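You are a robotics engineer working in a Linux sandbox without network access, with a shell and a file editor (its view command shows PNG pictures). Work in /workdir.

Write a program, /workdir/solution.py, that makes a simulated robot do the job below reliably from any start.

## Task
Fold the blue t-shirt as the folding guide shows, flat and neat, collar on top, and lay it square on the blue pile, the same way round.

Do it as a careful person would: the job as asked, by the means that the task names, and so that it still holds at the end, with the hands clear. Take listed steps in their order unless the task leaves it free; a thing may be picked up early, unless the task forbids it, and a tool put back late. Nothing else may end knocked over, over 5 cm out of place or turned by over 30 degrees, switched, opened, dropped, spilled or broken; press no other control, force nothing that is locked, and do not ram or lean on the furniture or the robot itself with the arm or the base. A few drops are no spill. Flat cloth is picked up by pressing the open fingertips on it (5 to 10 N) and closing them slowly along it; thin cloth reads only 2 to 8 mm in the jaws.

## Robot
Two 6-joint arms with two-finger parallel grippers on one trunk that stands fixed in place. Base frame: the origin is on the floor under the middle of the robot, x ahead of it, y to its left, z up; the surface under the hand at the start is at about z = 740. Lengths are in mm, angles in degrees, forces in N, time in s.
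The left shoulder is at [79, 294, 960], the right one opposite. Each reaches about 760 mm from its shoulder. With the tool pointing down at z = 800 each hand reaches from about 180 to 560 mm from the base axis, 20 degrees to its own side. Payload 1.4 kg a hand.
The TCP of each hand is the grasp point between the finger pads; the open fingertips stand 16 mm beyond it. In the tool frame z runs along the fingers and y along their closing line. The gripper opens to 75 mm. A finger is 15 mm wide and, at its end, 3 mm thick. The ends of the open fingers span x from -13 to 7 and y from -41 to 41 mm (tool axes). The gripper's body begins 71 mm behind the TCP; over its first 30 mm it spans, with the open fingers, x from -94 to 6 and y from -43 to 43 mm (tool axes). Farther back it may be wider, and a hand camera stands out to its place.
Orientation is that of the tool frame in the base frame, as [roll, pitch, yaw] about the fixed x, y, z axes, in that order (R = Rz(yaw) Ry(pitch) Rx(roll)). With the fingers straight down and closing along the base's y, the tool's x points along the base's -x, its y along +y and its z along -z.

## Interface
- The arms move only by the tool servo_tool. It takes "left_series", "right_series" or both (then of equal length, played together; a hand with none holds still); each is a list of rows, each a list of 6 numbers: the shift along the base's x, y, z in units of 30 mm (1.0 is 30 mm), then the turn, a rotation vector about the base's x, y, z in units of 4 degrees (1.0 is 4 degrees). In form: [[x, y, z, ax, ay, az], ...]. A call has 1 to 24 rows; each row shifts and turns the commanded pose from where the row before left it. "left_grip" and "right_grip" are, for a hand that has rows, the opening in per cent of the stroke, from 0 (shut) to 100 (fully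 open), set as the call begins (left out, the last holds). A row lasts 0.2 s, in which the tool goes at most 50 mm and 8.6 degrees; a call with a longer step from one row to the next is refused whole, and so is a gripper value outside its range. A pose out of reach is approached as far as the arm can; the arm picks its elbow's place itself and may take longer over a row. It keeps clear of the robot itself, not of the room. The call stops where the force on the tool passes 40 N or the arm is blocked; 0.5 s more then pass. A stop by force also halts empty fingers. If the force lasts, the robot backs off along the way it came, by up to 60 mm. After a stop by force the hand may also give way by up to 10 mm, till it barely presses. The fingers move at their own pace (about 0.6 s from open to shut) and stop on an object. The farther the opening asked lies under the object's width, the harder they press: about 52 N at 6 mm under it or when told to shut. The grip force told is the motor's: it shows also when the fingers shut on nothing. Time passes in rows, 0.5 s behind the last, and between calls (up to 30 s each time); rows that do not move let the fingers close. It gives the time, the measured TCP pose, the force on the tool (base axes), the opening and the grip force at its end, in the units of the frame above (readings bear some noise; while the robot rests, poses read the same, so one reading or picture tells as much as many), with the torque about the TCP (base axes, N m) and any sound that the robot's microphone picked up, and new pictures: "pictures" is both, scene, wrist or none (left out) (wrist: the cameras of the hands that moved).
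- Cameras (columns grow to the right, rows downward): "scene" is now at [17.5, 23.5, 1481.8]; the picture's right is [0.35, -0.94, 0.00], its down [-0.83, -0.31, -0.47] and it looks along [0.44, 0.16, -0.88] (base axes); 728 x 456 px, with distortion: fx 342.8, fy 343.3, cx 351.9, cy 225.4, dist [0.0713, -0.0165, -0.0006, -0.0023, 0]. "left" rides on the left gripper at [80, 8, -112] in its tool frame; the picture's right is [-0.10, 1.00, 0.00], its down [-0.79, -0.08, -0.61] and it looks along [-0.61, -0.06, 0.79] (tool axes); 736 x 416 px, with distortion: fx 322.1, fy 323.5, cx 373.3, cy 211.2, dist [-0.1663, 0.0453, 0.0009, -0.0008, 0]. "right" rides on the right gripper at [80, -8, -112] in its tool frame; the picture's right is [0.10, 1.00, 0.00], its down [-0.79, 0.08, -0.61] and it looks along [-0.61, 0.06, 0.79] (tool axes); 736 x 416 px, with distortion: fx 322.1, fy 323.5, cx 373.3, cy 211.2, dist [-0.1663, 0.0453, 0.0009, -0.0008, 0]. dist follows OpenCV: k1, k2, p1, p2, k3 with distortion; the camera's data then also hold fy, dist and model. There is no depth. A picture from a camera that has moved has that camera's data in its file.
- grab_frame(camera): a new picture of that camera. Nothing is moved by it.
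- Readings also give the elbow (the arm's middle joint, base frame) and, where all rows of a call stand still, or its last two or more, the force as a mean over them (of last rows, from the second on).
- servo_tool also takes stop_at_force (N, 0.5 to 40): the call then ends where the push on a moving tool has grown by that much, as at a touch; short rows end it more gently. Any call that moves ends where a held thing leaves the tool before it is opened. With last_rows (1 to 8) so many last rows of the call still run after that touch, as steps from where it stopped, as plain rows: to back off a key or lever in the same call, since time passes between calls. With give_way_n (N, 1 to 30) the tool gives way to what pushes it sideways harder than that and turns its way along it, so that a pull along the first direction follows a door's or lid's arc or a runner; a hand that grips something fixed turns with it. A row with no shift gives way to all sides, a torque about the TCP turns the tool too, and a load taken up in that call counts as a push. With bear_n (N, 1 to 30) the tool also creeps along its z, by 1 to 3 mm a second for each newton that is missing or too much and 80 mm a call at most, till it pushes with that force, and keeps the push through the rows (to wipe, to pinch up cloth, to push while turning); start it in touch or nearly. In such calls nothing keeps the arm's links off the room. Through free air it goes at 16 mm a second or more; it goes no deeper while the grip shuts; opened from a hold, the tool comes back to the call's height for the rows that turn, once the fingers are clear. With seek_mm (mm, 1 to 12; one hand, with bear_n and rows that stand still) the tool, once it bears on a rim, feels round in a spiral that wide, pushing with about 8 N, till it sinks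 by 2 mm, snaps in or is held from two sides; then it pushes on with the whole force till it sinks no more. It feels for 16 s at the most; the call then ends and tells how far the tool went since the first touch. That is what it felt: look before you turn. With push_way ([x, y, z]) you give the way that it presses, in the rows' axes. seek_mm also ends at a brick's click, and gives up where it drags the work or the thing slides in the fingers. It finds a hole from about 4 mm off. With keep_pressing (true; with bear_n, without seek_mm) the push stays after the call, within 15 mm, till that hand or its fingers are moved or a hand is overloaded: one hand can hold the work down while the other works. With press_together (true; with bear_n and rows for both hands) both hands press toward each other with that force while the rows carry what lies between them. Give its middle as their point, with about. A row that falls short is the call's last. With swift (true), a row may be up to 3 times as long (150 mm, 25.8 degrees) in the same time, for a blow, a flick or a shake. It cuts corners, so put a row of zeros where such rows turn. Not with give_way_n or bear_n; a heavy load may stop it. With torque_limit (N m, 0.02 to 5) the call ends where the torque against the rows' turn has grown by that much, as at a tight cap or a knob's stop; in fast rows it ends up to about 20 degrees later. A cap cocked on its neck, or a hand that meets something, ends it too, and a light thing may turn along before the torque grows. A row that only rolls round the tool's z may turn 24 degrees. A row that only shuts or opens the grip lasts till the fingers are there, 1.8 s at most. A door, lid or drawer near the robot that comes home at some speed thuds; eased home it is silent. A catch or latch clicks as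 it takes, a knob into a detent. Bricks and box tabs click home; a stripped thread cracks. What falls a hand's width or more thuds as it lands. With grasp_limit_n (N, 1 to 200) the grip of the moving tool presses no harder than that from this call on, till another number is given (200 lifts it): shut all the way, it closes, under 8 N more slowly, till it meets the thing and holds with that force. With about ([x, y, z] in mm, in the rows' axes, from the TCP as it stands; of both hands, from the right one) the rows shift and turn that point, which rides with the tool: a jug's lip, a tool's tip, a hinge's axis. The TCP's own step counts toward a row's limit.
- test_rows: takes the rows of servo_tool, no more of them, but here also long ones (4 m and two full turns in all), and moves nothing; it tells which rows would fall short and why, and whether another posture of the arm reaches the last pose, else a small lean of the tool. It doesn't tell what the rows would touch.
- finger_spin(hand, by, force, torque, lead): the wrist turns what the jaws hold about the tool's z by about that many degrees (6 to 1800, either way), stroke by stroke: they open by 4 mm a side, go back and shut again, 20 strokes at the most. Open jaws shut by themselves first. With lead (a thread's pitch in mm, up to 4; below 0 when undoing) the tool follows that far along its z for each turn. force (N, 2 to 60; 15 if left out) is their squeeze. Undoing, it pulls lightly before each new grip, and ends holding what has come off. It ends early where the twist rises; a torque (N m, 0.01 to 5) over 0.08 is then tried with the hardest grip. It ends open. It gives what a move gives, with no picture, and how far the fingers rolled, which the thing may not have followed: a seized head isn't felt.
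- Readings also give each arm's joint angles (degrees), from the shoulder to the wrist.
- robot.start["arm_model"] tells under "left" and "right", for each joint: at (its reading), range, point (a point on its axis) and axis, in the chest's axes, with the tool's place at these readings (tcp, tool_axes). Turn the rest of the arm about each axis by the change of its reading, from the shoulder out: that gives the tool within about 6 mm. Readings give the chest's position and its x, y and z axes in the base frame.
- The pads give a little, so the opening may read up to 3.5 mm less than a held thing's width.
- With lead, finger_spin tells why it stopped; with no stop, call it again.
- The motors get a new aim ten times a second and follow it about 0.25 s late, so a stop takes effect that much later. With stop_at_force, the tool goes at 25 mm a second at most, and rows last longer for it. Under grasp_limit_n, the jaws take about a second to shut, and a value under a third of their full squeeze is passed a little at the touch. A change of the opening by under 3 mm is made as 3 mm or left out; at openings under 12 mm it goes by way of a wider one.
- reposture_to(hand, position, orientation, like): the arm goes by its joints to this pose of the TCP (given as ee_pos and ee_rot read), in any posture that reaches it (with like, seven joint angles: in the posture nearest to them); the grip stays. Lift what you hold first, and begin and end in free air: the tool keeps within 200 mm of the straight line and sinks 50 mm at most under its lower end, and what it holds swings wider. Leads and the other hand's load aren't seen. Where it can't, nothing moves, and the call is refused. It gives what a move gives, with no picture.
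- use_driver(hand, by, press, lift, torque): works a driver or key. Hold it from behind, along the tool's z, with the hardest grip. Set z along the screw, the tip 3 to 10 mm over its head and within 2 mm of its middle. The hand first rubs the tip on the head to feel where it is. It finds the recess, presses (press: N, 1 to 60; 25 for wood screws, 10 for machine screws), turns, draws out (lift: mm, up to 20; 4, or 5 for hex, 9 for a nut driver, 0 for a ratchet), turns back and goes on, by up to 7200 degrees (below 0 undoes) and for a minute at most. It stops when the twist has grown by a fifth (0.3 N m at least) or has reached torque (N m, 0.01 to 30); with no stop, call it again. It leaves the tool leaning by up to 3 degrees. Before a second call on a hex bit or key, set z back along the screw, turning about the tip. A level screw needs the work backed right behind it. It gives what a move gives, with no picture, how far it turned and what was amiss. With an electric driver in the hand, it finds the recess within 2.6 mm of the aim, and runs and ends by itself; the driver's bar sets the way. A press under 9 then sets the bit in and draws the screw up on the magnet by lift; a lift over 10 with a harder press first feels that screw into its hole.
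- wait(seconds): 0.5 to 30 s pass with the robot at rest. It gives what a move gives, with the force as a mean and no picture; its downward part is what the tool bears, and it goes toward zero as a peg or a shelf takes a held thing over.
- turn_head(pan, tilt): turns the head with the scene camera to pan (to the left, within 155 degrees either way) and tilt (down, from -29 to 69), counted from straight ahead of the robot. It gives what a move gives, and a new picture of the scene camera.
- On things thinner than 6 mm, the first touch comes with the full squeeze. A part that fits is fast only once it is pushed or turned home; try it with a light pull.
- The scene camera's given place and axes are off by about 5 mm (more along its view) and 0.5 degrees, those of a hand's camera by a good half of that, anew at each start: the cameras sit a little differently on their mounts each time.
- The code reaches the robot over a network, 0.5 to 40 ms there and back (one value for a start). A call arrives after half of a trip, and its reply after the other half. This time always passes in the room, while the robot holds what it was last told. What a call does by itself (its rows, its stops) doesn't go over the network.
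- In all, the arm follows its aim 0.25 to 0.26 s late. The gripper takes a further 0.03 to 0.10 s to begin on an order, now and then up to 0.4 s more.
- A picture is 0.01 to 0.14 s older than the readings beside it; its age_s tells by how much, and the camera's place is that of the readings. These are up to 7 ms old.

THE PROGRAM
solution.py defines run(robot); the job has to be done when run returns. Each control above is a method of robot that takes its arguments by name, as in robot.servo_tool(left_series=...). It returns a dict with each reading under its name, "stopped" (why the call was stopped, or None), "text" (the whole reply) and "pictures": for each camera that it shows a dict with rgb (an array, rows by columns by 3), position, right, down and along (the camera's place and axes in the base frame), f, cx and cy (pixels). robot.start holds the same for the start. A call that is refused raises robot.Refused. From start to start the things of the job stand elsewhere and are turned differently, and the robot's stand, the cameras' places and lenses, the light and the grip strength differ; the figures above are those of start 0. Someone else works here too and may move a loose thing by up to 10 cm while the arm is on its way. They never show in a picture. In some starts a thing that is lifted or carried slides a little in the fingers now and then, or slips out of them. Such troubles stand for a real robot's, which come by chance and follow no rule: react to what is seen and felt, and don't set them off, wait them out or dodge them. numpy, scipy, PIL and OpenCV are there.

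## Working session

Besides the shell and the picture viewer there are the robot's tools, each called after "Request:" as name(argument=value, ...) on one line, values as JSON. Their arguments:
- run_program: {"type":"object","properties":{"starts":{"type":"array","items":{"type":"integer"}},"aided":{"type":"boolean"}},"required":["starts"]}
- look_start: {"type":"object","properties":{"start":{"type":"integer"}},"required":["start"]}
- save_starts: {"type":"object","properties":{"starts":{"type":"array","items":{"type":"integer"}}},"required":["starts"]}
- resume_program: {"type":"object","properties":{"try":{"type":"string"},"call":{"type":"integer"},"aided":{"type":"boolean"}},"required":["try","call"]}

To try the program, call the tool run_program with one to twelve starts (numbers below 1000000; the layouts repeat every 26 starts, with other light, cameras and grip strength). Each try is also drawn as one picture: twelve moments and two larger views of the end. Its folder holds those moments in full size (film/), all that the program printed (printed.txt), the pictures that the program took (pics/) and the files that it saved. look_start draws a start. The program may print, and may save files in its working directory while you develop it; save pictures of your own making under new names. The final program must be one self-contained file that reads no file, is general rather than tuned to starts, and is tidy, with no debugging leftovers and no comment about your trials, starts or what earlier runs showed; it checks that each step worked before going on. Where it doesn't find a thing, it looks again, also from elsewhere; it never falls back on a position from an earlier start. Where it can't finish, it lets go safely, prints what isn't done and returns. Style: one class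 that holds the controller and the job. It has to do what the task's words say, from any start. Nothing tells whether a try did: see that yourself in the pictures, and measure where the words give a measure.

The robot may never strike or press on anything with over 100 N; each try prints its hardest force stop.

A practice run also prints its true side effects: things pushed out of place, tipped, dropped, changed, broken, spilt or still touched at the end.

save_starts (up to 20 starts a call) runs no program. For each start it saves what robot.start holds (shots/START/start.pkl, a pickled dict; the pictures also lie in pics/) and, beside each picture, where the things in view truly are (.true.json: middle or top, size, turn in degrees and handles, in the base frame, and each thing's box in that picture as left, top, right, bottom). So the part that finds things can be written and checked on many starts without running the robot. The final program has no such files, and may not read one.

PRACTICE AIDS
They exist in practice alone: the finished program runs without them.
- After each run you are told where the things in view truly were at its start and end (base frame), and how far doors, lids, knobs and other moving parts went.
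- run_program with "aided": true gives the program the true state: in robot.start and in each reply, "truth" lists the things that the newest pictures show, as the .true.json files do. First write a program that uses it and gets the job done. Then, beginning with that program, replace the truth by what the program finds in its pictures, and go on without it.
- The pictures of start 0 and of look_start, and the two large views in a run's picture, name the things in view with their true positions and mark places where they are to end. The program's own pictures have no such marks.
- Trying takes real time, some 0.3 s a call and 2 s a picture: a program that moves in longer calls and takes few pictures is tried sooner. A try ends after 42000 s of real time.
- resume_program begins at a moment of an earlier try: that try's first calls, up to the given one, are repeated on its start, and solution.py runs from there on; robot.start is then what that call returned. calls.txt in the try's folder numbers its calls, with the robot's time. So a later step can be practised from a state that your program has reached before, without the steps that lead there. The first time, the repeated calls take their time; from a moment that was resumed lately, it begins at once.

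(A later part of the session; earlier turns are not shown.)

```bash
cd /workdir; cat dev/core.py
```

```text
"""Folds the blue t-shirt as the guide shows and lays it on the blue pile.

Points on the table are complex numbers x + iy (mm). A frame is a pair (origin, heading): in the shirt's frame the real
part runs from the hem to the collar and the imaginary part to the left. Heights count from the table.
"""
from functools import partial
from types import SimpleNamespace

import cv2
import numpy as np
from scipy.optimize import least_squares
from scipy.spatial import cKDTree
from scipy.spatial.transform import Rotation

TABLE = 740.0
FINGERTIP = 16.0                                    # beyond the TCP
NEAREST = 208.0                                     # the least x at which a hand works clear of the robot's base
HEM_X = 234.0                                       # the same for a hand that closes along x
HANDS = ('left', 'right')
SIDE = {'left': 1, 'right': -1}
SHOULDER = {'left': 60 + 300j, 'right': 60 - 300j}
JOINTS = [0, 1, 3, 4, 5, 6]                         # the third of the seven readings is no joint

# The left half of the spread shirt, from the hem's corner round the sleeve to the middle of the collar.
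BODY = [165j, 261 + 165j, 250 + 204j, 333 + 256j, 342 + 253j, 394 + 166j]
COLLAR = [429 + 78j, 444 + 54j, 433 + 28j, 430]
# The left half of a folded shirt, from its middle.
FOLDED = [-115, -113 + 80j, -100 + 89j, 84 + 89j, 104 + 51j, 93 + 26j, 90]
PILE_HEIGHT = 60.0


class Failed(Exception):
    """A step that could not be done."""


def turn(degrees):
    return np.exp(1j * np.radians(degrees))


def unit(z):
    return z / abs(z)


def out_of(frame, points):
    return frame[0] + frame[1] * points


def into(frame, points):
    return (points - frame[0]) / frame[1]


def xy(points):
    return np.stack([np.real(points), np.imag(points)], -1)


def lifted(points, height):
    return np.stack(np.broadcast_arrays(np.real(points), np.imag(points), TABLE + height), -1)


def ring(left, right):
    return np.r_[left, np.conj(right)[::-1]]


def along(polygon, step=1.0):
    """Points all round a closed polygon."""
    return np.concatenate([np.linspace(a, b, max(1, int(abs(b - a) / step)), endpoint=False)
                           for a, b in zip(polygon, np.roll(polygon, -1))])


def disc(radius):
    return cv2.getStructuringElement(cv2.MORPH_ELLIPSE, (2 * int(round(radius)) + 1,) * 2)


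def pose(tip, height, heading, lean=0j):
    """The TCP's pose with the fingertips at a place. The fingers close across the heading; lean tells where to and by
    how many degrees they point away from straight down."""
    rotation = (Rotation.from_rotvec([np.imag(lean), -np.real(lean), 0], degrees=True)
                * Rotation.from_rotvec([0, 0, np.angle(heading)])).as_matrix() @ np.diag([-1.0, 1.0, -1.0])
    return lifted(tip, height) - FINGERTIP * rotation[:, 2], rotation


def parts(position, rotation):
    """The tip, height, heading and lean of a pose."""
    tip, fingers = position + FINGERTIP * rotation[:, 2], rotation[:, 2]
    lean = np.degrees(np.arctan2(np.hypot(*fingers[:2]), -fingers[2])) * np.exp(1j * np.arctan2(fingers[1], fingers[0]))
    roll = pose(0j, 0, 1, lean)[1].T @ rotation
    return complex(*tip[:2]), tip[2] - TABLE, complex(roll[0, 0], -roll[1, 0]), lean


class ShirtFolder:
    def __init__(self, robot):
        self.robot = robot
        self.state = robot.start
        self.aim = {hand: self.measured(hand) for hand in HANDS}
        self.arms = {hand: {key: np.array(value) for key, value in robot.start['arm_model'][hand].items()}
                     for hand in HANDS}
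        self.chest = np.array([0.0, 0.0, robot.start['chest position'][2]])
        self.offset = 0j                            # from where the head sees a thing to where a hand finds it
        self.scene = self.shirt = self.pile = None
        self.halves = {1: BODY, -1: BODY}           # each half's outline; None while it is being folded

    # ---- the arms' geometry ----

    def forward(self, hand, angles):
        """The tool's position and rotation, and a point on and the direction of each joint's axis."""
        arm = self.arms[hand]
        rotation, shift, points, axes = np.eye(3), self.chest, [], []
        turns = Rotation.from_rotvec(arm['axis'][JOINTS] * (angles - arm['at'][JOINTS])[:, None], degrees=True)
        for point, axis, step in zip(arm['point'][JOINTS], arm['axis'][JOINTS], turns.as_matrix()):
            points.append(rotation @ point + shift)
            axes.append(rotation @ axis)
            shift = shift + rotation @ (point - step @ point)
            rotation = rotation @ step
        return rotation @ arm['tcp'] + shift, rotation @ arm['tool_axes'].T, np.array(points), np.array(axes)

    def solve(self, hand, poses):
        """The joint angles at the last of these poses, or None if one of them is out of easy reach."""
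        low, high = self.arms[hand]['range'][JOINTS].T + np.array([[3], [-3]])
        low[2] = 20
        bearing = np.angle(complex(*poses[0][0][:2]) - SHOULDER[hand], deg=True)
        angles = np.array([-SIDE[hand] * bearing, 40, 100, 40, 90, 0])
        for position, rotation in poses:
            for _ in range(25):
                p, r, points, axes = self.forward(hand, angles)
                error = np.r_[position - p, 200 * Rotation.from_matrix(rotation @ r.T).as_rotvec()]
                if np.linalg.norm(error) < 0.5:
                    break
                jacobian = np.vstack([np.cross(axes, p - points).T, 200 * axes.T])
                step = np.degrees(np.linalg.solve(jacobian.T @ jacobian + 100 * np.eye(6), jacobian.T @ error))
                angles = np.clip(angles + step * min(1, 25 / np.abs(step).max()), low, high)
            else:
                return None
        return angles

    def swing(self, hand, start, goal, steps=4):
        """Poses that lead evenly, by the joints, from one pose to another."""
        a, b = self.solve(hand, [start]), self.solve(hand, [goal])
        if a is None or b is None:
            return [goal] * steps
        return [self.forward(hand, a + (b - a) * i / steps)[:2] for i in range(1, steps)] + [goal]

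    def easy(self, hand, tip, height, heading, lean=0j):
        """That pose, leaning away from the shoulder as much more as its reach asks for."""
        outward = unit(tip - SHOULDER[hand])
        for extra in range(0, 81, 5):
            if self.solve(hand, [pose(tip + 10 * outward, height, heading, lean + extra * outward)]) is not None:
                return pose(tip, height, heading, lean + extra * outward)
        raise Failed('a place is out of the %s hand\'s reach' % hand)

    # ---- motion ----

    def measured(self, hand):
        return (np.array(self.state[hand + '_ee_pos'], float),
                Rotation.from_euler('xyz', self.state[hand + '_ee_rot'], degrees=True).as_matrix())

    def holds(self, hand):
        return 0.9 < self.state[hand + '_gripper_width'] < 25

    def move(self, paths, speed=245, rest=0, opening=None, pictures='none', **options):
        """Leads the hands through their poses together. Tells whether they got to the end."""
        rows, aim = {hand: [] for hand in paths}, dict(self.aim)
        for goals in zip(*paths.values()):
            steps = [np.r_[p - aim[hand][0], Rotation.from_matrix(r @ aim[hand][1].T).as_rotvec(degrees=True)]
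                     for hand, (p, r) in zip(paths, goals)]
            seconds = max(max(np.linalg.norm(s[:3]) / speed, np.linalg.norm(s[3:]) / 42) for s in steps)
            count = max(1, int(np.ceil(seconds / 0.2)))
            for hand, step, goal in zip(paths, steps, goals):
                rows[hand] += [list(step / count / [30, 30, 30, 4, 4, 4])] * count
                aim[hand] = goal
        if opening is not None:
            options.update({hand + '_grip': opening / 0.75 for hand in paths})
        rows = {hand + '_series': series + [[0] * 6] * rest for hand, series in rows.items()}
        total = len(next(iter(rows.values())))
        for first in range(0, total, 24):
            self.servo(pictures=pictures if first + 24 >= total else 'none', **options,
                       **{name: series[first:first + 24] for name, series in rows.items()})
            if self.state['stopped'] or 'out of reach' in self.state['text']:
                self.aim.update({hand: self.measured(hand) for hand in paths})
                return False
        self.aim = aim
        return True

    def servo(self, **arguments):
        self.state = self.robot.servo_tool(**arguments)

    def stay(self, hands, rows, **options):
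        return self.move({hand: [self.aim[hand]] for hand in hands}, rest=rows - 1, **options)

    def park(self, hands=HANDS):
        """Takes the hands up and to the sides, out of the head's view of the work."""
        places = {'left': pose(260 + 470j, 194, turn(20)), 'right': pose(200 - 600j, 194, turn(-30))}
        for _ in range(3):
            paths = {}
            for hand in hands:
                tip, height, heading, lean = parts(*self.aim[hand])
                up = self.easy(hand, tip, max(height, 130), heading, lean)
                paths[hand] = [up] + self.swing(hand, up, places[hand])
            if self.move(paths):
                return
        raise Failed('an arm cannot be taken aside')

    # ---- seeing ----

    @staticmethod
    def project(picture, points):
        rays = points - picture['position']
        depth = np.maximum(rays @ picture['along'], 1e-3)
        x, y = rays @ picture['right'] / depth, rays @ picture['down'] / depth
        k1, k2, p1, p2, k3 = picture['dist']
        r2 = x * x + y * y
        gain = 1 + r2 * (k1 + r2 * (k2 + r2 * k3))
        column = picture['f'] * (x * gain + 2 * p1 * x * y + p2 * (r2 + 2 * x * x)) + picture['cx']
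        row = picture['fy'] * (y * gain + p1 * (r2 + 2 * y * y) + 2 * p2 * x * y) + picture['cy']
        return [np.where(r2 < 3, value, -1e4).astype(np.float32) for value in (column, row)]

    def view(self, picture, height, corner=120 - 760j, size=760 + 1320j, grain=1.5):
        """A picture laid onto a level plane, with masks of blue cloth and bare table and the edge between them."""
        def blueness(image):
            return (image[..., 2] - image[..., 0]) / (image.sum(-1) + 15)

        grid = corner + np.arange(0, size.real, grain)[:, None] + 1j * np.arange(0, size.imag, grain)
        column, row = self.project(picture, lifted(grid, height))
        image = cv2.GaussianBlur(picture['rgb'].astype(np.float32), (0, 0), 0.7)
        counts, levels = np.histogram(blueness(image), np.arange(0.11, 0.4, 0.01))
        cloth_level = levels[counts.argmax()] + 0.005 if counts.max() > 300 else 0.2
        inside = (column > 1) & (row > 1) & (column < image.shape[1] - 2) & (row < image.shape[0] - 2)
        image = cv2.remap(image, column, row, cv2.INTER_LINEAR)
        blue, light = blueness(image) - cloth_level, image.mean(-1)
        core = cv2.morphologyEx(np.uint8((blue > -0.11) & inside), cv2.MORPH_OPEN, disc(3 / grain))
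        table = cv2.morphologyEx(np.uint8((blue < -0.285) & inside & (light > 35)), cv2.MORPH_OPEN, disc(2 / grain))
        cloth = np.uint8(blue > -0.21) & cv2.dilate(core, disc(4 / grain))
        rim = (cloth > cv2.erode(cloth, disc(1))) & (cv2.dilate(table, disc(6 / grain)) > 0)
        return SimpleNamespace(picture=picture, height=height, corner=corner, grain=grain, grid=grid, blue=blue,
                               light=light, cloth=cloth, table=table, edge=grid[rim])

    @staticmethod
    def fill(view, polygon):
        mask = np.zeros(view.cloth.shape, np.uint8)
        return cv2.fillPoly(mask, [np.int32(np.round(xy((polygon - view.corner) / view.grain)[:, ::-1]))], 1)

    @staticmethod
    def sample(view, image, points):
        index = np.float32(xy(np.atleast_2d(points - view.corner) / view.grain))
        return cv2.remap(np.float32(image), index[..., 1], index[..., 0], cv2.INTER_LINEAR)

    @staticmethod
    def fit(edge, model, frame, reaches=(20, 12, 8, 5)):
        """Moves a frame till its model lies on the edge. Also gives the share of the model that has edge on it."""
        def moved(x):
            return frame[0] + complex(x[0], x[1]), frame[1] * turn(x[2] / 4)

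        tree, x = cKDTree(xy(model)), np.zeros(3)
        for reach in reaches:
            near = edge[tree.query(xy(into(moved(x), edge)))[0] < reach]
            if len(near) < 20:
                return frame, 0.0
            x = least_squares(lambda x: np.r_[tree.query(xy(into(moved(x), near)))[0], 0.03 * x], x,
                              loss='soft_l1', f_scale=2, max_nfev=20).x
        return moved(x), np.mean(cKDTree(xy(into(moved(x), edge))).query(xy(model))[0] < 4)

    def search(self, view, outline, known, angles):
        """The frame in which an outline covers cloth best. known tells which places round the outline count."""
        grain, reach = 4 * view.grain, 340
        size, middle = int(reach / grain), complex(outline.real.max() + outline.real.min()) / 2
        image = cv2.copyMakeBorder((np.float32(view.cloth) - view.table)[::4, ::4], *[size] * 4, cv2.BORDER_CONSTANT)
        steps = np.arange(-size, size + 1) * grain
        best = (-np.inf, None)
        for heading in turn(angles):
            shape = np.zeros((2 * size + 1,) * 2, np.uint8)
            cv2.fillPoly(shape, [np.int32(np.round(xy((outline - middle) * heading / grain)[:, ::-1])) + size], 1)
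            weight = (2.0 * shape - cv2.dilate(shape, disc(4))) * known((steps[:, None] + 1j * steps) / heading + middle)
            _, score, _, (j, i) = cv2.minMaxLoc(cv2.matchTemplate(image, np.float32(weight), cv2.TM_CCORR))
            if score > best[0]:
                best = score, (view.corner + grain * complex(i, j) - middle * heading, heading)
        return best[1]

    def find_print(self, view):
        """The frame of a folded shirt that lies face up, from the white words and the yellow bar under them."""
        solid = cv2.morphologyEx(view.cloth, cv2.MORPH_CLOSE, disc(20 / view.grain))
        marks = np.uint8(view.blue < -0.12) & cv2.erode(solid, disc(12 / view.grain))
        count, labels = cv2.connectedComponents(cv2.dilate(marks, disc(10 / view.grain)))
        best = (0, None)
        for label in range(1, count):
            mark = (labels == label) & (marks > 0)
            points = view.grid[mark]
            if not 900 < len(points) * view.grain ** 2 < 6000:
                continue
            for heading in turn(np.arange(-180, 180, 3)):
                local = into((points.mean(), heading), points)
                bar = local.real < np.percentile(local.real, 1) + 10
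                span = np.ptp(local.imag[bar])
                score = bar.sum() * view.grain ** 2 * (view.blue[mark][bar].mean() < view.blue[mark][~bar].mean() + 0.03)
                if 65 < span < 105 and 50 < np.ptp(local.real) < 90 and score > best[0]:
                    best = score, (points[bar], heading)
        if best[1] is None:
            return None
        bar, heading = best[1]
        heading = heading * np.sqrt(unit(-np.sum(((bar - bar.mean()) / heading) ** 2)))
        return bar.mean() + 65 * heading, heading

    def shadow(self, view, frame, low, high):
        """The outline that a stack of folded shirts between two heights has in a view."""
        eye = view.picture['position']
        foot, outline = complex(*eye[:2]), out_of(frame, ring(FOLDED, FOLDED))
        return [foot + (outline - foot) * (eye[2] - TABLE - view.height) / (eye[2] - TABLE - h) for h in (low, high)]

    def look(self, height=3):
        """A new view of the table from the head, with the pile found and blanked out."""
        picture = self.robot.grab_frame(camera='scene')['pictures']['scene']
        self.pile = self.find_print(self.view(picture, PILE_HEIGHT, grain=2)) or self.pile
        view = self.scene = self.view(picture, height)
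        if self.pile:
            hull = cv2.convexHull(np.float32(xy(np.concatenate(self.shadow(view, self.pile, 0, PILE_HEIGHT)))))[:, 0]
            pile = cv2.dilate(self.fill(view, hull[:, 0] + 1j * hull[:, 1]), disc(14 / view.grain))
            view.bare = view.cloth & (1 - pile)
            view.edge = view.edge[self.sample(view, pile, view.edge)[0] == 0]

    def find_shirt(self):
        """Finds the shirt's frame in the newest view, by those parts of its outline that are known."""
        def known(points):
            return np.all([(side * points.imag < 60) | (half is not None) for side, half in self.halves.items()], 0)

        outline = ring(*[list(self.halves[side] or [90j]) + COLLAR for side in (1, -1)])
        model = along(outline)
        model, share = model[known(model)], 0
        if self.shirt:
            frame, share = self.fit(self.scene.edge, model, self.shirt)
        if share < 0.7:
            angles = np.angle(self.shirt[1], deg=True) + np.arange(-36, 37, 6) if self.shirt else np.arange(-180, 180, 6)
            other, better = self.fit(self.scene.edge, model, self.search(self.scene, outline, known, angles))
            if better > share:
                frame, share = other, better
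        if share > 0.4:
            self.shirt = frame
        return share

    def locate(self, hand, point):
        """Matches the hand's picture with the head's round a point: the offset between them, and how well they agree."""
        def signed(view):
            return np.where(view.cloth, 1.0, -1.0 * cv2.dilate(view.table, disc(3)))

        size, slack = 60, 24
        near = self.view(self.state['pictures'][hand], self.scene.height, point + self.offset - size * (1 + 1j),
                         (2 * size + 0.5) * (1 + 1j), 1)
        bell = np.exp(-0.5 * (np.arange(-size, size + 1) / 30) ** 2)
        patch = np.float32(signed(near) * np.outer(bell, bell))
        steps = np.arange(-size - slack, size + slack + 1)
        far = self.sample(self.scene, signed(self.scene), point + steps[:, None] + 1j * steps)
        shifts = np.arange(-slack, slack + 1)[:, None] + 1j * np.arange(-slack, slack + 1)
        scores = cv2.matchTemplate(cv2.GaussianBlur(far, (0, 0), 1.5), patch, cv2.TM_CCORR) - 0.5 * abs(shifts) ** 2
        return self.offset - shifts.flat[scores.argmax()], scores.max() / max(np.abs(patch).sum(), 500)
```

```bash
cd /workdir; cat dev/acts.py
```

```text
    # ---- handling cloth ----

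    def press(self, paths, force, **options):
        """Leads the hands through their poses while they bear down on what is under them."""
        done = self.move(paths, bear_n=force, push_way=[0, 0, -1], **options)
        for hand in paths:
            position, rotation = self.aim[hand]
            self.aim[hand] = np.r_[position[:2], self.measured(hand)[0][2] - 4 * done], rotation
        return done

    def touch(self, hands, force):
        """Lowers the hands till they bear on what is under them."""
        return any(self.press({hand: [self.aim[hand]] for hand in hands}, force, rest=6, pictures=self.pics) for _ in range(2))

    def pinch(self, grips, bite, opening, tilt=0, thickness=4):
        """Pinches an edge of cloth: one finger pins it, bite away from the edge, and the other one comes in to it,
        kept low by the tilt. grips gives each hand's (edge as the head sees it, outward normal, heading, pitch).
        Gives where the hands hold the cloth, or None if it is not there as seen."""
        def over(hand, offset, height):
            edge, normal, heading, pitch = grips[hand]
            return pose(edge + offset - normal * (bite - half.real), touch + height, heading, pitch * heading - tilt * normal)

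        half = opening / 2 * turn(tilt)
        touch, paths = max(half.imag, thickness - half.imag), {}
        for hand, (edge, normal, heading, pitch) in grips.items():
            above = self.easy(hand, edge + self.offset, 120, heading, pitch * heading - tilt * normal)
            paths[hand] = self.swing(hand, self.aim[hand], above) + [over(hand, self.offset, 24)]
        if not self.move(paths, opening=opening, pictures='wrist'):
            return None
        found = {hand: self.locate(hand, grip[0]) for hand, grip in grips.items()}
        self.note('locate', found)
        if min(match for _, match in found.values()) < 0.75:
            return None
        self.offset = np.mean([offset for offset, _ in found.values()])
        for hand in grips:
            position, rotation = over(hand, found[hand][0], 7)
            paths[hand] = [(position - (self.measured(hand)[0] - self.aim[hand][0]) * [0.5, 0.5, 1], rotation)]
        if not (self.move(paths, speed=100) and self.touch(grips, 5)):
            return None
        for hand, (_, normal, heading, pitch) in grips.items():
            shift = heading * (3 if pitch < 0 else 0) - normal * half.real
            paths[hand] = [(self.aim[hand][0] + np.r_[xy(shift), -0.6 * half.imag], self.aim[hand][1])]
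        if not self.press(paths, self.force, speed=40, opening=0, rest=1, grasp_limit_n=45, pictures=self.pics):
            return None
        return {hand: edge + found[hand][0] - normal * bite for hand, (edge, normal, _, _) in grips.items()}

    def let_go(self, hands):
        self.stay(hands, 1, opening=28)
        self.move({hand: [self.easy(hand, *parts(self.aim[hand][0] - 40 * self.aim[hand][1][:, 2], self.aim[hand][1]))] for hand in hands}, speed=100)
        self.park(hands)

    def turn_in(self, hand, edge, normal, goal, goal_normal, bite, opening, tilt, arch, back=0):
        """Takes the cloth at an edge and lays that edge over to a goal, like a page. Tells whether it got there."""
        place = edge - normal * (bite - opening / 2)
        heading, last = [1j * n * np.sign((1j * n).real) for n in (normal, goal_normal)]
        for pitch in (-float(np.interp(place.real, [200, 290], [18, 0])), 0) if place.real < 290 else (0, 10, 20, 30, 38):
            if self.solve(hand, [pose(place + 25 * unit(place - SHOULDER[hand]), h, heading, pitch * heading) for h in (30, 0)]) is not None:
                break
        else:
            raise Failed('the shirt lies out of the %s hand\'s reach' % hand)
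        places = self.pinch({hand: (edge, normal, heading, pitch)}, bite, opening, tilt)
        if places is None or not self.holds(hand):
            self.let_go([hand])
            return False
        start, end = places[hand], goal - goal_normal * bite + self.offset
        for extra in range(0, 66, 5):
            lean = min(pitch, 0) * last - back * goal_normal + extra * unit(end - SHOULDER[hand])
            path = []
            for share in np.arange(1, 11) / 10:
                way = 0.35 * (1 - np.cos(np.pi * share)) + 0.3 * share
                height = arch * abs(end - start) / 2 * np.sin(np.pi * share) + 24 * share
                path.append(pose(start + (end - start) * way, height, heading * (last / heading) ** share,
                                 pitch * heading * (1 - share) + lean * share))
            away = pose(end + 15 * goal_normal, 24, last, lean)
            if self.solve(hand, path + [away]) is not None:
                break
        self.note('turn_in', np.round([start, end]), pitch, np.round(lean))
        done = self.move({hand: path}, speed=200, pictures=self.pics)
        self.stay([hand], 1, opening=22)
        if done:
            self.move({hand: [away, self.easy(hand, end + 5 * goal_normal, 80, last, lean)]}, speed=150, pictures=self.pics)
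        self.park([hand])
        return done

    def see_shirt(self):
        self.look()
        share = self.find_shirt()
        self.note('shirt', np.round(self.shirt[0]), round(np.angle(self.shirt[1], deg=True), 1), round(share, 2),
                  self.profile(1), self.profile(-1))

    def rim(self, side):
        """The edge of one half of the shirt, in the shirt's frame and mirrored to the left."""
        points = into(self.shirt, self.scene.edge)
        points = points.real + 1j * side * points.imag
        return points[(points.real > -30) & (points.real < 440) & (points.imag > 40) & (points.imag < 290)]

    def on_shirt(self, side, point):
        return out_of(self.shirt, complex(point.real, side * point.imag))

    def fold_corner(self, side):
        hand, outward, crease = HANDS[side < 0], 1j * side, self.creases[0]
        for grip in ((26, 40, 9), (35, 30, 0), (28, 42, 4), (40, 34, 0)):
            tab = max(16, NEAREST - self.on_shirt(side, 165j).real, NEAREST - self.on_shirt(side, 30j).real)
            self.turn_in(hand, self.on_shirt(side, tab + 165j), outward * self.shirt[1],
                         self.on_shirt(side, tab + 1j * (2 * crease - 165)), -outward * self.shirt[1], *grip, 0.8, 10)
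            self.halves[side] = None
            self.see_shirt()
            rim = self.rim(side)
            if rim.imag[rim.real < 40].max(initial=0) < 145:
                return
        raise Failed('the hem\'s corner cannot be folded in')

    def fold_sleeve(self, side):
        hand, cuff, crease = HANDS[side < 0], unit(BODY[2] - BODY[3]), self.creases[1]
        for grip in ((16, 28, 0), (18, 30, 0), (24, 38, 6), (35, 30, 0)):
            rim = self.rim(side)
            rim = rim[(rim.real > 170) & (rim.real < 400)]
            tip = rim[np.argmax(rim.imag + 0.15 * rim.real)]
            gap = abs(rim - tip)
            hem = rim[(gap > 18) & (gap < 80) & (rim.real < tip.real - 0.5 * gap)]
            run = cuff * np.sqrt(unit(np.sum(((hem - hem.mean()) / cuff) ** 2)))
            edge = hem.mean() + run * (((tip - hem.mean()) / run).real + 35)
            goal = np.conj(338 + 256j + 35 * cuff) + 2j * crease
            origin = self.on_shirt(side, 0j)
            self.turn_in(hand, self.on_shirt(side, edge), self.on_shirt(side, -1j * run) - origin,
                         self.on_shirt(side, goal), self.on_shirt(side, np.conj(-1j * cuff)) - origin, *grip, 0.9)
            self.see_shirt()
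            rim = self.rim(side)
            if np.sum((rim.real > 170) & (rim.imag > 170)) < 15:
                rim = rim[(rim.real > 20) & (rim.real < 400)]
                slope, width = np.polyfit(rim.real, rim.imag, 1)
                self.halves[side] = [1j * width, 420 + 1j * (width + 420 * slope)]
                return
        raise Failed('a sleeve cannot be folded in')

    def begin(self):
        self.park()
        self.robot.turn_head(pan=-8, tilt=62)
        self.see_shirt()

    def both(self, way, **options):
        """Moves the hands side by side, their fingers closing along the cloth. Each step of the way is (middle,
        step from there to the left hand, height, forward lean)."""
        return self.move({hand: [self.easy(hand, middle + side * across, height, -side * unit(across),
                                           (-30 * side - 1j * lean) * unit(across)) for middle, across, height, lean in way]
                          for hand, side in SIDE.items()}, **{'speed': 150, **options})

    def take_end(self, left, right, *grip):
        """Pinches the near end of the cloth at two places. Gives the middle and the step from there to the left hand."""
        across = unit(left - right)
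        places = self.pinch({'left': (left, 1j * across, -across, 30), 'right': (right, 1j * across, across, 30)}, *grip)
        if places is None or not all(map(self.holds, HANDS)):
            raise Failed('end')
        return (places['left'] + places['right']) / 2, (places['left'] - places['right']) / 2

    def fold_hem(self, bite=24, lift=200, reach=414, drop=34):
        heading = self.shirt[1]
        left, right = [self.on_shirt(side, self.halves[side][0] - 24j) for side in (1, -1)]
        middle, across = self.take_end(left, right, bite, 36, 6, 8)
        across = 1j * heading * (abs(across) + 1)
        top = middle + (240 - middle.real) * heading
        self.both([(middle, across, 70, 10), (top, across, lift, 20)])
        self.look()
        cloth = into((top - self.offset, heading), self.scene.grid[cv2.morphologyEx(self.scene.bare, cv2.MORPH_OPEN, disc(2)) > 0])
        cloth = cloth[(abs(cloth.imag) < 130) & (cloth.real < 425)]
        far = np.percentile(cloth.real, 99.9)
        self.shirt = top - self.offset + (far - 442) * heading, heading
        self.note('neck seen', np.round(out_of(self.shirt, 434)))
        fold, end = [out_of(self.shirt, u) + self.offset for u in (215, reach - bite)]
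        start = into((fold, heading), top)
        first, last = complex(start.real, lift), complex(abs(end - fold), drop)
        way = []
        for share in np.arange(1, 9) / 8:
            spoke = first * (last / first) ** share
            way.append((fold + heading * spoke.real, across, spoke.imag, 20 - 40 * share))
        self.both(way, pictures=self.pics2)
        self.stay(HANDS, 1, opening=24)
        self.both([(end + 20 * heading, across, drop, -20)])
        self.park()

    def patch(self):
        """The mask of the shirt in the newest view."""
        _, labels, stats, _ = cv2.connectedComponentsWithStats(cv2.morphologyEx(self.scene.bare, cv2.MORPH_OPEN, disc(3)))
        return np.uint8(labels == 1 + stats[1:, cv2.CC_STAT_AREA].argmax())

    def find_packet(self):
        self.look(10)
        cloth = self.scene.grid[self.patch() > 0]
        (x, y), _, angle = cv2.minAreaRect(np.float32(xy(cloth)))
        heading = max(turn(angle + np.arange(4) * 90), key=lambda h: (h / self.shirt[1]).real)
        local = into((complex(x, y), heading), cloth)
        low, high = [complex(np.percentile(local.real, p), np.percentile(local.imag, p)) for p in (3, 97)]
        self.packet, self.size = (out_of((complex(x, y), heading), (low + high) / 2), heading), (high - low) / 0.94
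        self.cloth = into(self.packet, cloth)
        self.note('packet', np.round(self.packet[0]), round(np.angle(heading, deg=True), 1), np.round(self.size))

    def slide(self, places, shift, opening):
        """Presses open fingertips on the cloth and draws it along the table."""
        def poses(*way):
            return {hand: [pose(place + self.offset + step, height, *stances[hand]) for step, height in way]
                    for hand, place in places.items()}

        stances = {}
        for hand, place in places.items():
            far = max(place + self.offset, place + self.offset + shift, key=lambda p: abs(p - SHOULDER[hand]))
            stances[hand] = parts(*self.easy(hand, far, 0, unit(far - SHOULDER[hand])))[2:]
        if (self.move({hand: self.swing(hand, self.aim[hand], path[0]) + path[1:] for hand, path in poses((0, 70), (0, 9)).items()},
                      opening=opening) and self.touch(places, 5)):
            self.press({hand: [(self.aim[hand][0] + np.r_[xy(shift), 0], self.aim[hand][1])] for hand in places}, 6, speed=60)
        self.park(list(places))

    def make_room(self, places, opening):
        for _ in range(3):
            short = HEM_X - min((self.on_shirt(side, 58j) + self.offset).real for side in (1, -1))
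            self.note('short', round(short))
            if short <= 0:
                return
            points = [out_of(self.shirt, place) for place in places]
            hands = HANDS if len(points) == 2 else [HANDS[int(points[0].imag < 0)]]
            self.slide(dict(zip(hands, points)), short + 8, opening)
            self.shirt = self.shirt[0] + short / 2, self.shirt[1]
            self.see_shirt()

    def side_edge(self, side, u):
        return out_of(self.packet, complex(u, side * np.max(side * self.cloth.imag[abs(self.cloth.real - u) < 4])))

    def turn_over(self, side, ends=(-70, 60), bite=32, opening=46, top=160, pull=240, drop=26):
        """Takes one side of the packet with both hands, one behind the other, and lays it over like a page."""
        def lead(way, **options):
            return self.move({hand: [self.easy(hand, places[hand] + normal * out, height, heading, leans[hand])
                                     for out, height in way] for hand in HANDS}, **options)

        near, far, heading = HANDS[side > 0], HANDS[side < 0], self.packet[1]
        normal, places, leans = 1j * side * heading, {}, {}
        for hand, u, tilt, pitch, lean in ((near, ends[0], 12, 20, 28), (far, ends[1], 18, 0, -18)):
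            edge = self.side_edge(side, u)
            while pitch < 36 and self.solve(hand, [pose(edge + self.offset + 8 * heading - normal * d, h, heading, pitch * heading - tilt * normal)
                                                   for d, h in ((5, 30), (bite + 4, 0))]) is None:
                pitch += 3
            self.note('pitch', hand, pitch)
            place = self.pinch({hand: (edge, normal, heading, pitch)}, bite, opening, tilt, 18)
            if place is None or not self.holds(hand):
                raise Failed('scoop')
            places[hand], leans[hand] = parts(*self.aim[hand])[0], pitch * heading + lean * normal
            if hand == near:
                self.move({hand: [pose(places[hand], 10, heading, leans[hand])]})
        end = -40 if side > 0 else max(40, self.pile[0].imag + 330)
        out = side * (end - places[near].imag) + pull
        lead([(0, 30), (0.25 * out, 0.6 * top), (out, top - 15), (out, top)], speed=150, pictures=self.pics2)
        lead([(out - pull * share, height) for share, height in ((0.25, top - 3), (0.5, 0.85 * top), (0.72, 0.6 * top), (0.9, 0.3 * top), (1, drop))], speed=150, pictures=self.pics2)
        self.stay(HANDS, 1, opening=28)
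        lead([(out - pull - 22, drop), (out - pull - 22, 90)], speed=100)
        self.move({hand: [(self.aim[hand][0] + [0, 70 * SIDE[hand], 0], self.aim[hand][1])] for hand in HANDS})
        self.park()

    def lay_on_pile(self, lift=175, bite=32, opening=46, tilt=18):
        def on_pile(v, height, lean=tilt):
            return self.easy('right', out_of(self.pile, -8 + 1j * v) + self.offset, height, self.pile[1], 1j * lean * self.pile[1])

        heading, edge = self.packet[1], self.side_edge(-1, 0)
        if self.pinch({'right': (edge, -1j * heading, heading, 5)}, bite, opening, tilt, 18) is None or not self.holds('right'):
            raise Failed('scoop')
        start, foot = parts(*self.aim['right'])[0], out_of(self.pile, -8 + 110j) + self.offset
        end = into(self.packet, edge).imag + 2
        path = [self.easy('right', p, 30, heading, 1j * tilt * heading) for p in (start, start + unit(foot - start) * max(abs(foot - start) - 120, 0))]
        self.move({'right': path + [on_pile(110, lift)]}, speed=150, pictures=self.pics2)
        rise = min(lift - PILE_HEIGHT, 172)
        self.move({'right': [on_pile(end + 178 - np.sqrt(174 ** 2 - h ** 2), PILE_HEIGHT + h) for h in np.linspace(rise, 45, 5)] + [on_pile(end, PILE_HEIGHT + 22)]},
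                  speed=150, pictures=self.pics2)
        self.let_go(['right'])

    def spin(self, target, angle, force=6):
        """Turns the packet on the table under the spread fingertips of one hand."""
        middle = self.packet[0] + self.offset
        hand = HANDS[int(middle.imag < 0)]
        first = unit(middle - SHOULDER[hand]) * turn(-angle / 2)
        self.move({hand: self.swing(hand, self.aim[hand], self.easy(hand, middle, 80, first)) + [self.easy(hand, middle, 20, first)]}, opening=75)
        self.touch([hand], 5)
        height = parts(*self.aim[hand])[1]
        self.press({hand: [self.easy(hand, middle + (target + self.offset - middle) * share, height, first * turn(angle * share))
                           for share in np.arange(1, 13) / 12]}, force)
        self.park([hand])
        self.shirt = self.shirt[0], self.packet[1] * turn(angle)

    def lay_down(self, target, level, bite=24, opening=38, tilt=10, inset=24):
        """Takes the packet, which lies with its collar toward the robot, by the shoulders and lays it down face up."""
        ends = []
        for side in (-1, 1):
            v = side * (np.max(side * self.cloth.imag[abs(self.cloth.real - 65) < 4]) - inset)
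            ends.append(out_of(self.packet, complex(self.cloth.real[abs(self.cloth.imag - v - 5 * side) < 3].max(), v)))
        middle, across = self.take_end(*ends, bite, opening, tilt, 14)
        heading, half, length = -self.packet[1], abs(across) + 2, 190
        self.both([(middle + out * heading, 1j * half * heading, height, lean)
                   for out, height, lean in ((0, 30, 10), (30, 110, 10), (90, 175, 5), (110, length + level + 25, 0))], pictures=self.pics2)
        end = [(out_of(target, u) + self.offset, 1j * half * target[1], level + height, lean)
               for u, height, lean in ((-108, length + 25, 0), (-108, length, 0), (-50, 175, 0), (10, 135, -5), (55, 80, -15), (80, 24, -20), (100, 24, -20))]
        self.both(end[:-1], pictures=self.pics2)
        self.stay(HANDS, 1, opening=26)
        self.both(end[-1:])
        self.park()
```

```bash
cd /workdir; cat dev/devtail.py dev/p3.py dev/e16.py dev/mk.sh
```

```text
import os, time
ARM={'left': {'at': [30.26, 14.54, 0.0, 94.37, 71.42, 90.22, 29.86], 'range': [[-148.0, 173.0], [-88.0, 118.0], [0.0, 0.0], [2.0, 175.0], [-88.0, 88.0], [2.0, 178.0], [-118.0, 118.0]], 'point': [[60.0, 300.0, -40.9], [77.3, 289.9, 0.0], [77.3, 289.9, 0.0], [134.5, 256.5, 255.5], [351.5, 129.9, 232.9], [385.3, 110.2, 158.7], [351.0, 130.3, 123.6]], 'axis': [[0.0, 0.0, -1.0], [0.504, 0.8637, 0.0], [0.0, 0.0, 0.0], [0.504, 0.8637, 0.0], [0.504, 0.8637, 0.0], [0.8637, -0.504, -0.0057], [0.003, -0.0062, 1.0]], 'slides': [False, False, False, False, False, False, False], 'tcp': [306.6, 131.5, -7.2], 'tool_axes': [[-1.0, 0.0071, 0.003], [0.0071, 1.0, 0.0062], [-0.003, 0.0062, -1.0]]}, 'right': {'at': [16.27, 13.65, 0.0, 95.47, 70.62, 89.68, 15.95], 'range': [[-148.0, 173.0], [-88.0, 118.0], [0.0, 0.0], [2.0, 175.0], [-88.0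, 88.0], [2.0, 178.0], [-118.0, 118.0]], 'point': [[60.0, -300.0, -40.9], [79.2, -294.4, 0.0], [79.2, -294.4, 0.0], [139.0, -276.9, 256.5], [380.1, -206.5, 233.0], [418.3, -195.4, 159.2], [380.5, -206.2, 123.7]], 'axis': [[0.0, 0.0, 1.0], [-0.2802, 0.9599, 0.0], [0.0, 0.0, 0.0], [-0.2802, 0.9599, 0.0], [-0.2802, 0.9599, 0.0], [-0.9599, -0.2802, -0.0046], [0.0029, 0.0066, -1.0]], 'slides': [False, False, False, False, False, False, False], 'tcp': [336.9, -205.6, -7.4], 'tool_axes': [[-1.0, -0.0056, -0.0029], [-0.0057, 1.0, 0.0066], [0.0029, 0.0066, -1.0]]}}
class Dev(ShirtFolder):
    pics='none'; pics2='both'; force=8; creases=(79,97); close_speed=40; close_rest=1; slide_force=6
    def __init__(s,robot):
        robot.start.setdefault('arm_model',ARM); robot.start.setdefault('chest position',[0,0,960])
        super().__init__(robot); s.T0=time.time(); s.f=open('log.txt','w'); s.n=0
        s.start=int(os.getcwd().split('start')[-1].split('_')[0]) if 'start' in os.getcwd() else -1; s.v=s.start//26; s.k=int(os.path.basename(os.getcwd())[:3]) if os.path.basename(os.getcwd())[:3].isdigit() else 0
        class P:
            def __getattr__(_,name):
                def call(**a):
                    r=getattr(robot,name)(**a); s.n+=1
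                    if name=='test_rows': s.note('test',r['text'][:600])
                    if name=='grab_frame':
                        s.truth=r.get('truth',[]); t=[x for x in s.truth if x['name']=='blue t-shirt']; s.t=t[0] if t else None
                        s.note(s.n,'look',{k:v for k,v in (s.t or {}).items() if k in('centre','top_z','corners','own_corners','neck')},'PILE',[(x['centre'][:2],x['yaw']) for x in s.truth if x['name'].startswith('folded')][:1],'GUIDE',[x['centre'][:2] for x in s.truth if 'guide' in x['name']])
                    return r
                return call
        s.robot=P()
    def note(s,*a): print(*a,file=s.f,flush=True)
    def profile(s,side):
        r=s.rim(side); return [int(r.imag[abs(r.real-u)<3].max(initial=0)) for u in (10,50,100,150,200,250,300,350,400)]
    def move(s,paths,**k):
        import sys; tag=sys._getframe(1).f_code.co_name
        if tag=='stay': tag=sys._getframe(2).f_code.co_name+'.stay'
        ok=super().move(paths,**k); r=s.state
        for h in paths:
            p,R=s.measured(h)
            s.note(s.n,tag,h[0],'t',r['time_s'],p,'off',(p-paths[h][-1][0]).round(1),'F',r[h+'_ft_force'],'w',r[h+'_gripper_width'],(r['stopped'] or '')[:90],'real %.0f'%(time.time()-s.T0),r.get('sound') or '')
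        for l in r['text'].split('\n'):
            if 'short' in l: s.note('   !',l)
        return ok
    def test(s,paths):
        rows={}
        for h,path in paths.items():
            p0,r0=s.aim[h]; rows[h+'_series']=[]
            for p,r in path:
                rows[h+'_series'].append(list(np.r_[(p-p0)/30,Rotation.from_matrix(r@r0.T).as_rotvec(degrees=True)/4])); p0,r0=p,r
        return s.robot.test_rows(**rows)['text']
def inspect(b):
    Q=b.pile
    for back in (10,40,70):
        g=pose(out_of(Q,-back+0j),200,Q[1],(back-50)/2*Q[1])
        if b.solve('right',[g]) is not None: break
    b.move({'right':b.swing('right',b.aim['right'],g)},opening=75,pictures='wrist')
def rest(b,v):
    b.fold_hem(); b.find_packet()
    b.turn_over(1 if b.packet[0].imag<15 else -1); b.find_packet()
    b.lay_on_pile(lift=(175,205,245)[v%3]); b.look(); inspect(b)
def run(robot):
    b=Dev(robot); v=b.v
    try:
        b.begin()
        if v%2==0: b.make_room([375+115j,375-115j],50)
        for side in (1,-1): b.fold_corner(side); b.fold_sleeve(side)
        b.note('HALVES',b.halves,b.offset)
        b.make_room([385],30)
        rest(b,v)
    except Failed as e: print('FAILED',e); b.note('FAILED',e)
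def rest(b,v):
    b.find_packet(); b.spin(395-15j,195-np.angle(b.packet[1],deg=True)); b.find_packet(); b.pics='wrist'
    loc=b.locate
    def locate(h,p):
        o,m=loc(h,p); b.note('raw',o); return complex(o.real,b.offset.imag+0.3*(o.imag-b.offset.imag)),m
    b.locate=locate
    b.lay_down((400-15j,1+0j),0,bite=32,opening=46,tilt=16); b.shirt=(0j,1+0j); b.find_packet(); b.pile=b.packet; inspect(b)
def run(robot):
    b=Dev(robot); b.shirt=(0j,1+0j); b.offset=4-2j
    try: rest(b,0)
    except Failed as e: print('FAILED',e)
cd /workdir/dev; cat core.py acts.py devtail.py "$@" > ../solution.py
```

```bash
cd /workdir; cut -c1-210 runs/038_*/log.txt | head -40; echo; cut -c1-210 runs/037_*/log.txt | grep -E "touch|pinch"; ls runs/038_*/pics runs/038_*/
```

```text
1 look {'centre': [406.0, -17.0, 752.0], 'corners': [[327.0, 82.0, 751.0], [305.0, -99.0, 759.0], [503.0, -117.0, 747.0], [516.0, 65.0, 777.0]], 'top_z': 782.0, 'own_corners': [[500.0, -63.0, 748.0], [518.0, 20
packet (407-13j) -4.0 (209+185j)
2 spin r t 117.8 [409.6 -14.6 779.9] off [-1.1  0.4  3.9] F [0.0, 0.9, 1.1] w 75.0  real 10 
3 press r t 119.7 [409.3 -14.7 765.2] off [ -1.4   0.3 -10.8] F [-2.5, -2.1, 4.8] w 75.0  real 35 
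4 press r t 125.0 [404.2 -24.3 768.5] off [ 5.2 -7.3  7.3] F [1.8, -1.1, 9.0] w 74.7  real 120 
6 park r t 131.4 [ 198.9 -601.3  947.6] off [-1.1 -1.3 -2.4] F [-1.5, 3.0, -0.9] w 75.0  real 140 
7 look {'centre': [401.0, -38.0, 752.0], 'corners': [[307.0, 64.0, 746.0], [288.0, -114.0, 744.0], [478.0, -136.0, 752.0], [500.0, 46.0, 749.0]], 'top_z': 785.0, 'own_corners': [[308.0, 8.0, 747.0], [292.0, -73
packet (388-33j) 178.2 (217+187j)
8 pinch l t 135.7 [297.2  48.1 786.8] off [-1.   1.9  1.9] F [-0.5, 0.0, 2.1] w 45.6  real 150 
8 pinch r t 135.7 [ 283.2 -104.2  781.7] off [-1.9 -1.1 -3.2] F [0.4, 0.0, 1.0] w 46.2  real 150 
raw (9+17j)
raw (6-4j)
locate {'left': ((9+3.7j), np.float64(0.9023885382382296)), 'right': ((6-2.6j), np.float64(0.9954360144802261))}
9 pinch l t 136.7 [301.6  54.  767.1] off [-2.1  3.1  1.1] F [-0.3, -0.9, 1.3] w 45.6  real 162 
9 pinch r t 136.7 [ 285.2 -103.5  768.2] off [-2.8 -0.4 -2.9] F [-0.8, -0.1, 1.2] w 46.2  real 162 
10 press l t 138.0 [301.   53.7 760.6] off [-2.7  2.8 -5.4] F [0.3, -0.2, -0.8] w 45.6 stopped in row 4 (right hand): the force on the tool passed its limit at 46 N (the reading real 179 
10 press r t 138.0 [ 284.3 -103.1  764.9] off [-3.7 -0.  -6.2] F [-2.7, -5.9, 18.3] w 45.9 stopped in row 4 (right hand): the force on the tool passed its limit at 46 N (the reading real 179 
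11 press l t 139.9 [300.3  53.4 762. ] off [-0.7 -0.3  1.4] F [-0.6, 1.0, 1.3] w 45.6  real 204 
11 press r t 139.9 [ 284.  -103.2  773.5] off [-0.3 -0.1  8.6] F [0.0, -0.1, -2.5] w 46.2  real 204 
12 press l t 141.3 [323.3  49.6 757.3] off [ 0.3 -2.2  3.1] F [-0.8, 1.1, 1.9] w 2.7  real 222 
12 press r t 141.3 [ 306.2 -105.2  770.4] off [-0.1 -0.2  4.7] F [0.3, 0.3, 2.5] w 2.4  real 222 
13 both l t 143.8 [434.1  49.6 971. ] off [0.3 1.  2.1] F [-3.6, 1.3, -1.1] w 2.4  real 253 
13 both r t 143.8 [ 428.7 -113.2  971.5] off [-0.1 -1.3  2.6] F [-4.9, -1.1, -1.4] w 2.1  real 253 
14 both l t 147.8 [490.8  66.4 781.4] off [-0.8  0.1  4.5] F [-5.9, 1.8, 0.5] w 2.4  real 300 
14 both r t 147.8 [489.3 -96.1 781.3] off [-2.3 -0.9  4.3] F [-6.2, -0.4, 0.1] w 2.1  real 300 
15 lay_down.stay l t 148.8 [491.   66.3 780.3] off [-0.6 -0.   3.4] F [1.4, -0.6, 0.6] w 26.4  real 311 
15 lay_down.stay r t 148.8 [490.3 -95.9 780.9] off [-1.3 -0.7  3.9] F [-4.5, -0.1, 0.6] w 26.1  real 311 
16 both l t 149.7 [507.7  67.3 777.5] off [-2.7  0.4  0.6] F [-0.5, 0.4, -0.7] w 26.4  real 321 
16 both r t 149.7 [509.5 -95.3 779.4] off [-0.9  0.4  2.5] F [-1.3, -0.3, -0.8] w 26.1  real 321 
17 park l t 154.2 [258.5 470.1 951.7] off [-1.5  0.1  1.7] F [-1.5, -1.7, -1.2] w 26.4  real 339 
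17 park r t 154.2 [ 200.4 -599.1  951. ] off [0.4 0.9 1. ] F [-0.1, 0.8, -1.1] w 26.1  real 339 
18 look {'centre': [402.0, -29.0, 757.0], 'corners': [[309.0, 63.0, 749.0], [294.0, -118.0, 747.0], [488.0, -116.0, 742.0], [494.0, 71.0, 751.0]], 'top_z': 803.0, 'own_corners': [[489.0, 41.0, 769.0], [490.0, -
packet (382-21j) -3.3 (203+196j)
19 inspect r t 158.1 [308.  -15.8 960.7] off [-1.4  1.5  4.9] F [-1.9, -2.8, -1.2] w 75.0  real 346 

7 pinch l t 134.4 [307.6  75.2 788.3] off [-2.5  3.2 -0. ] F [-0.3, -0.3, 1.9] w 37.5  real 173 
7 pinch r t 134.4 [252.7 -60.3 784.4] off [-5.5  6.6 -3.9] F [-0.8, -0.6, 1.6] w 38.1  real 173 
8 pinch l t 135.3 [316.   91.6 771.4] off [-2.3  3.3  0.1] F [-0.9, -0.2, 2.2] w 37.5  real 186 
8 pinch r t 135.3 [258.2 -60.5 769.4] off [-6.7  6.7 -5.8] F [-1.2, 0.4, 1.5] w 38.1  real 186 
9 pinch.stay l t 137.0 [314.8  91.2 754.9] off [ -3.5   2.9 -16.4] F [-3.7, 6.6, 21.7] w 37.5  real 214 
9 pinch.stay r t 137.0 [261.1 -57.2 766.7] off [-3.8 10.  -8.5] F [-0.4, 0.5, 0.1] w 38.1  real 214 
10 pinch l t 138.3 [332.4  83.8 757.1] off [ -3.4   2.  -12.3] F [-1.3, 0.8, 0.2] w 0.0  real 231 
10 pinch r t 138.3 [276.2 -65.2 764.4] off [-6.2  8.6 -8.9] F [-1.7, -1.4, 3.1] w 0.0  real 231 
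runs/038_start336/:
calls.txt
film
film.png
log.txt
pics
printed.txt
solution.py

runs/038_start336/pics:
085_scene.json
085_scene.png
093_scene.json
093_scene.png
094_left.json
094_left.png
094_right.json
094_right.png
096_left.json
096_left.png
096_right.json
096_right.png
097_left.json
097_left.png
097_right.json
097_right.png
099_left.json
099_left.png
099_right.json
099_right.png
100_left.json
100_left.png
100_right.json
100_right.png
100_scene.json
100_scene.png
101_left.json
101_left.png
101_right.json
101_right.png
101_scene.json
101_scene.png
105_scene.json
105_scene.png
106_right.json
106_right.png
```

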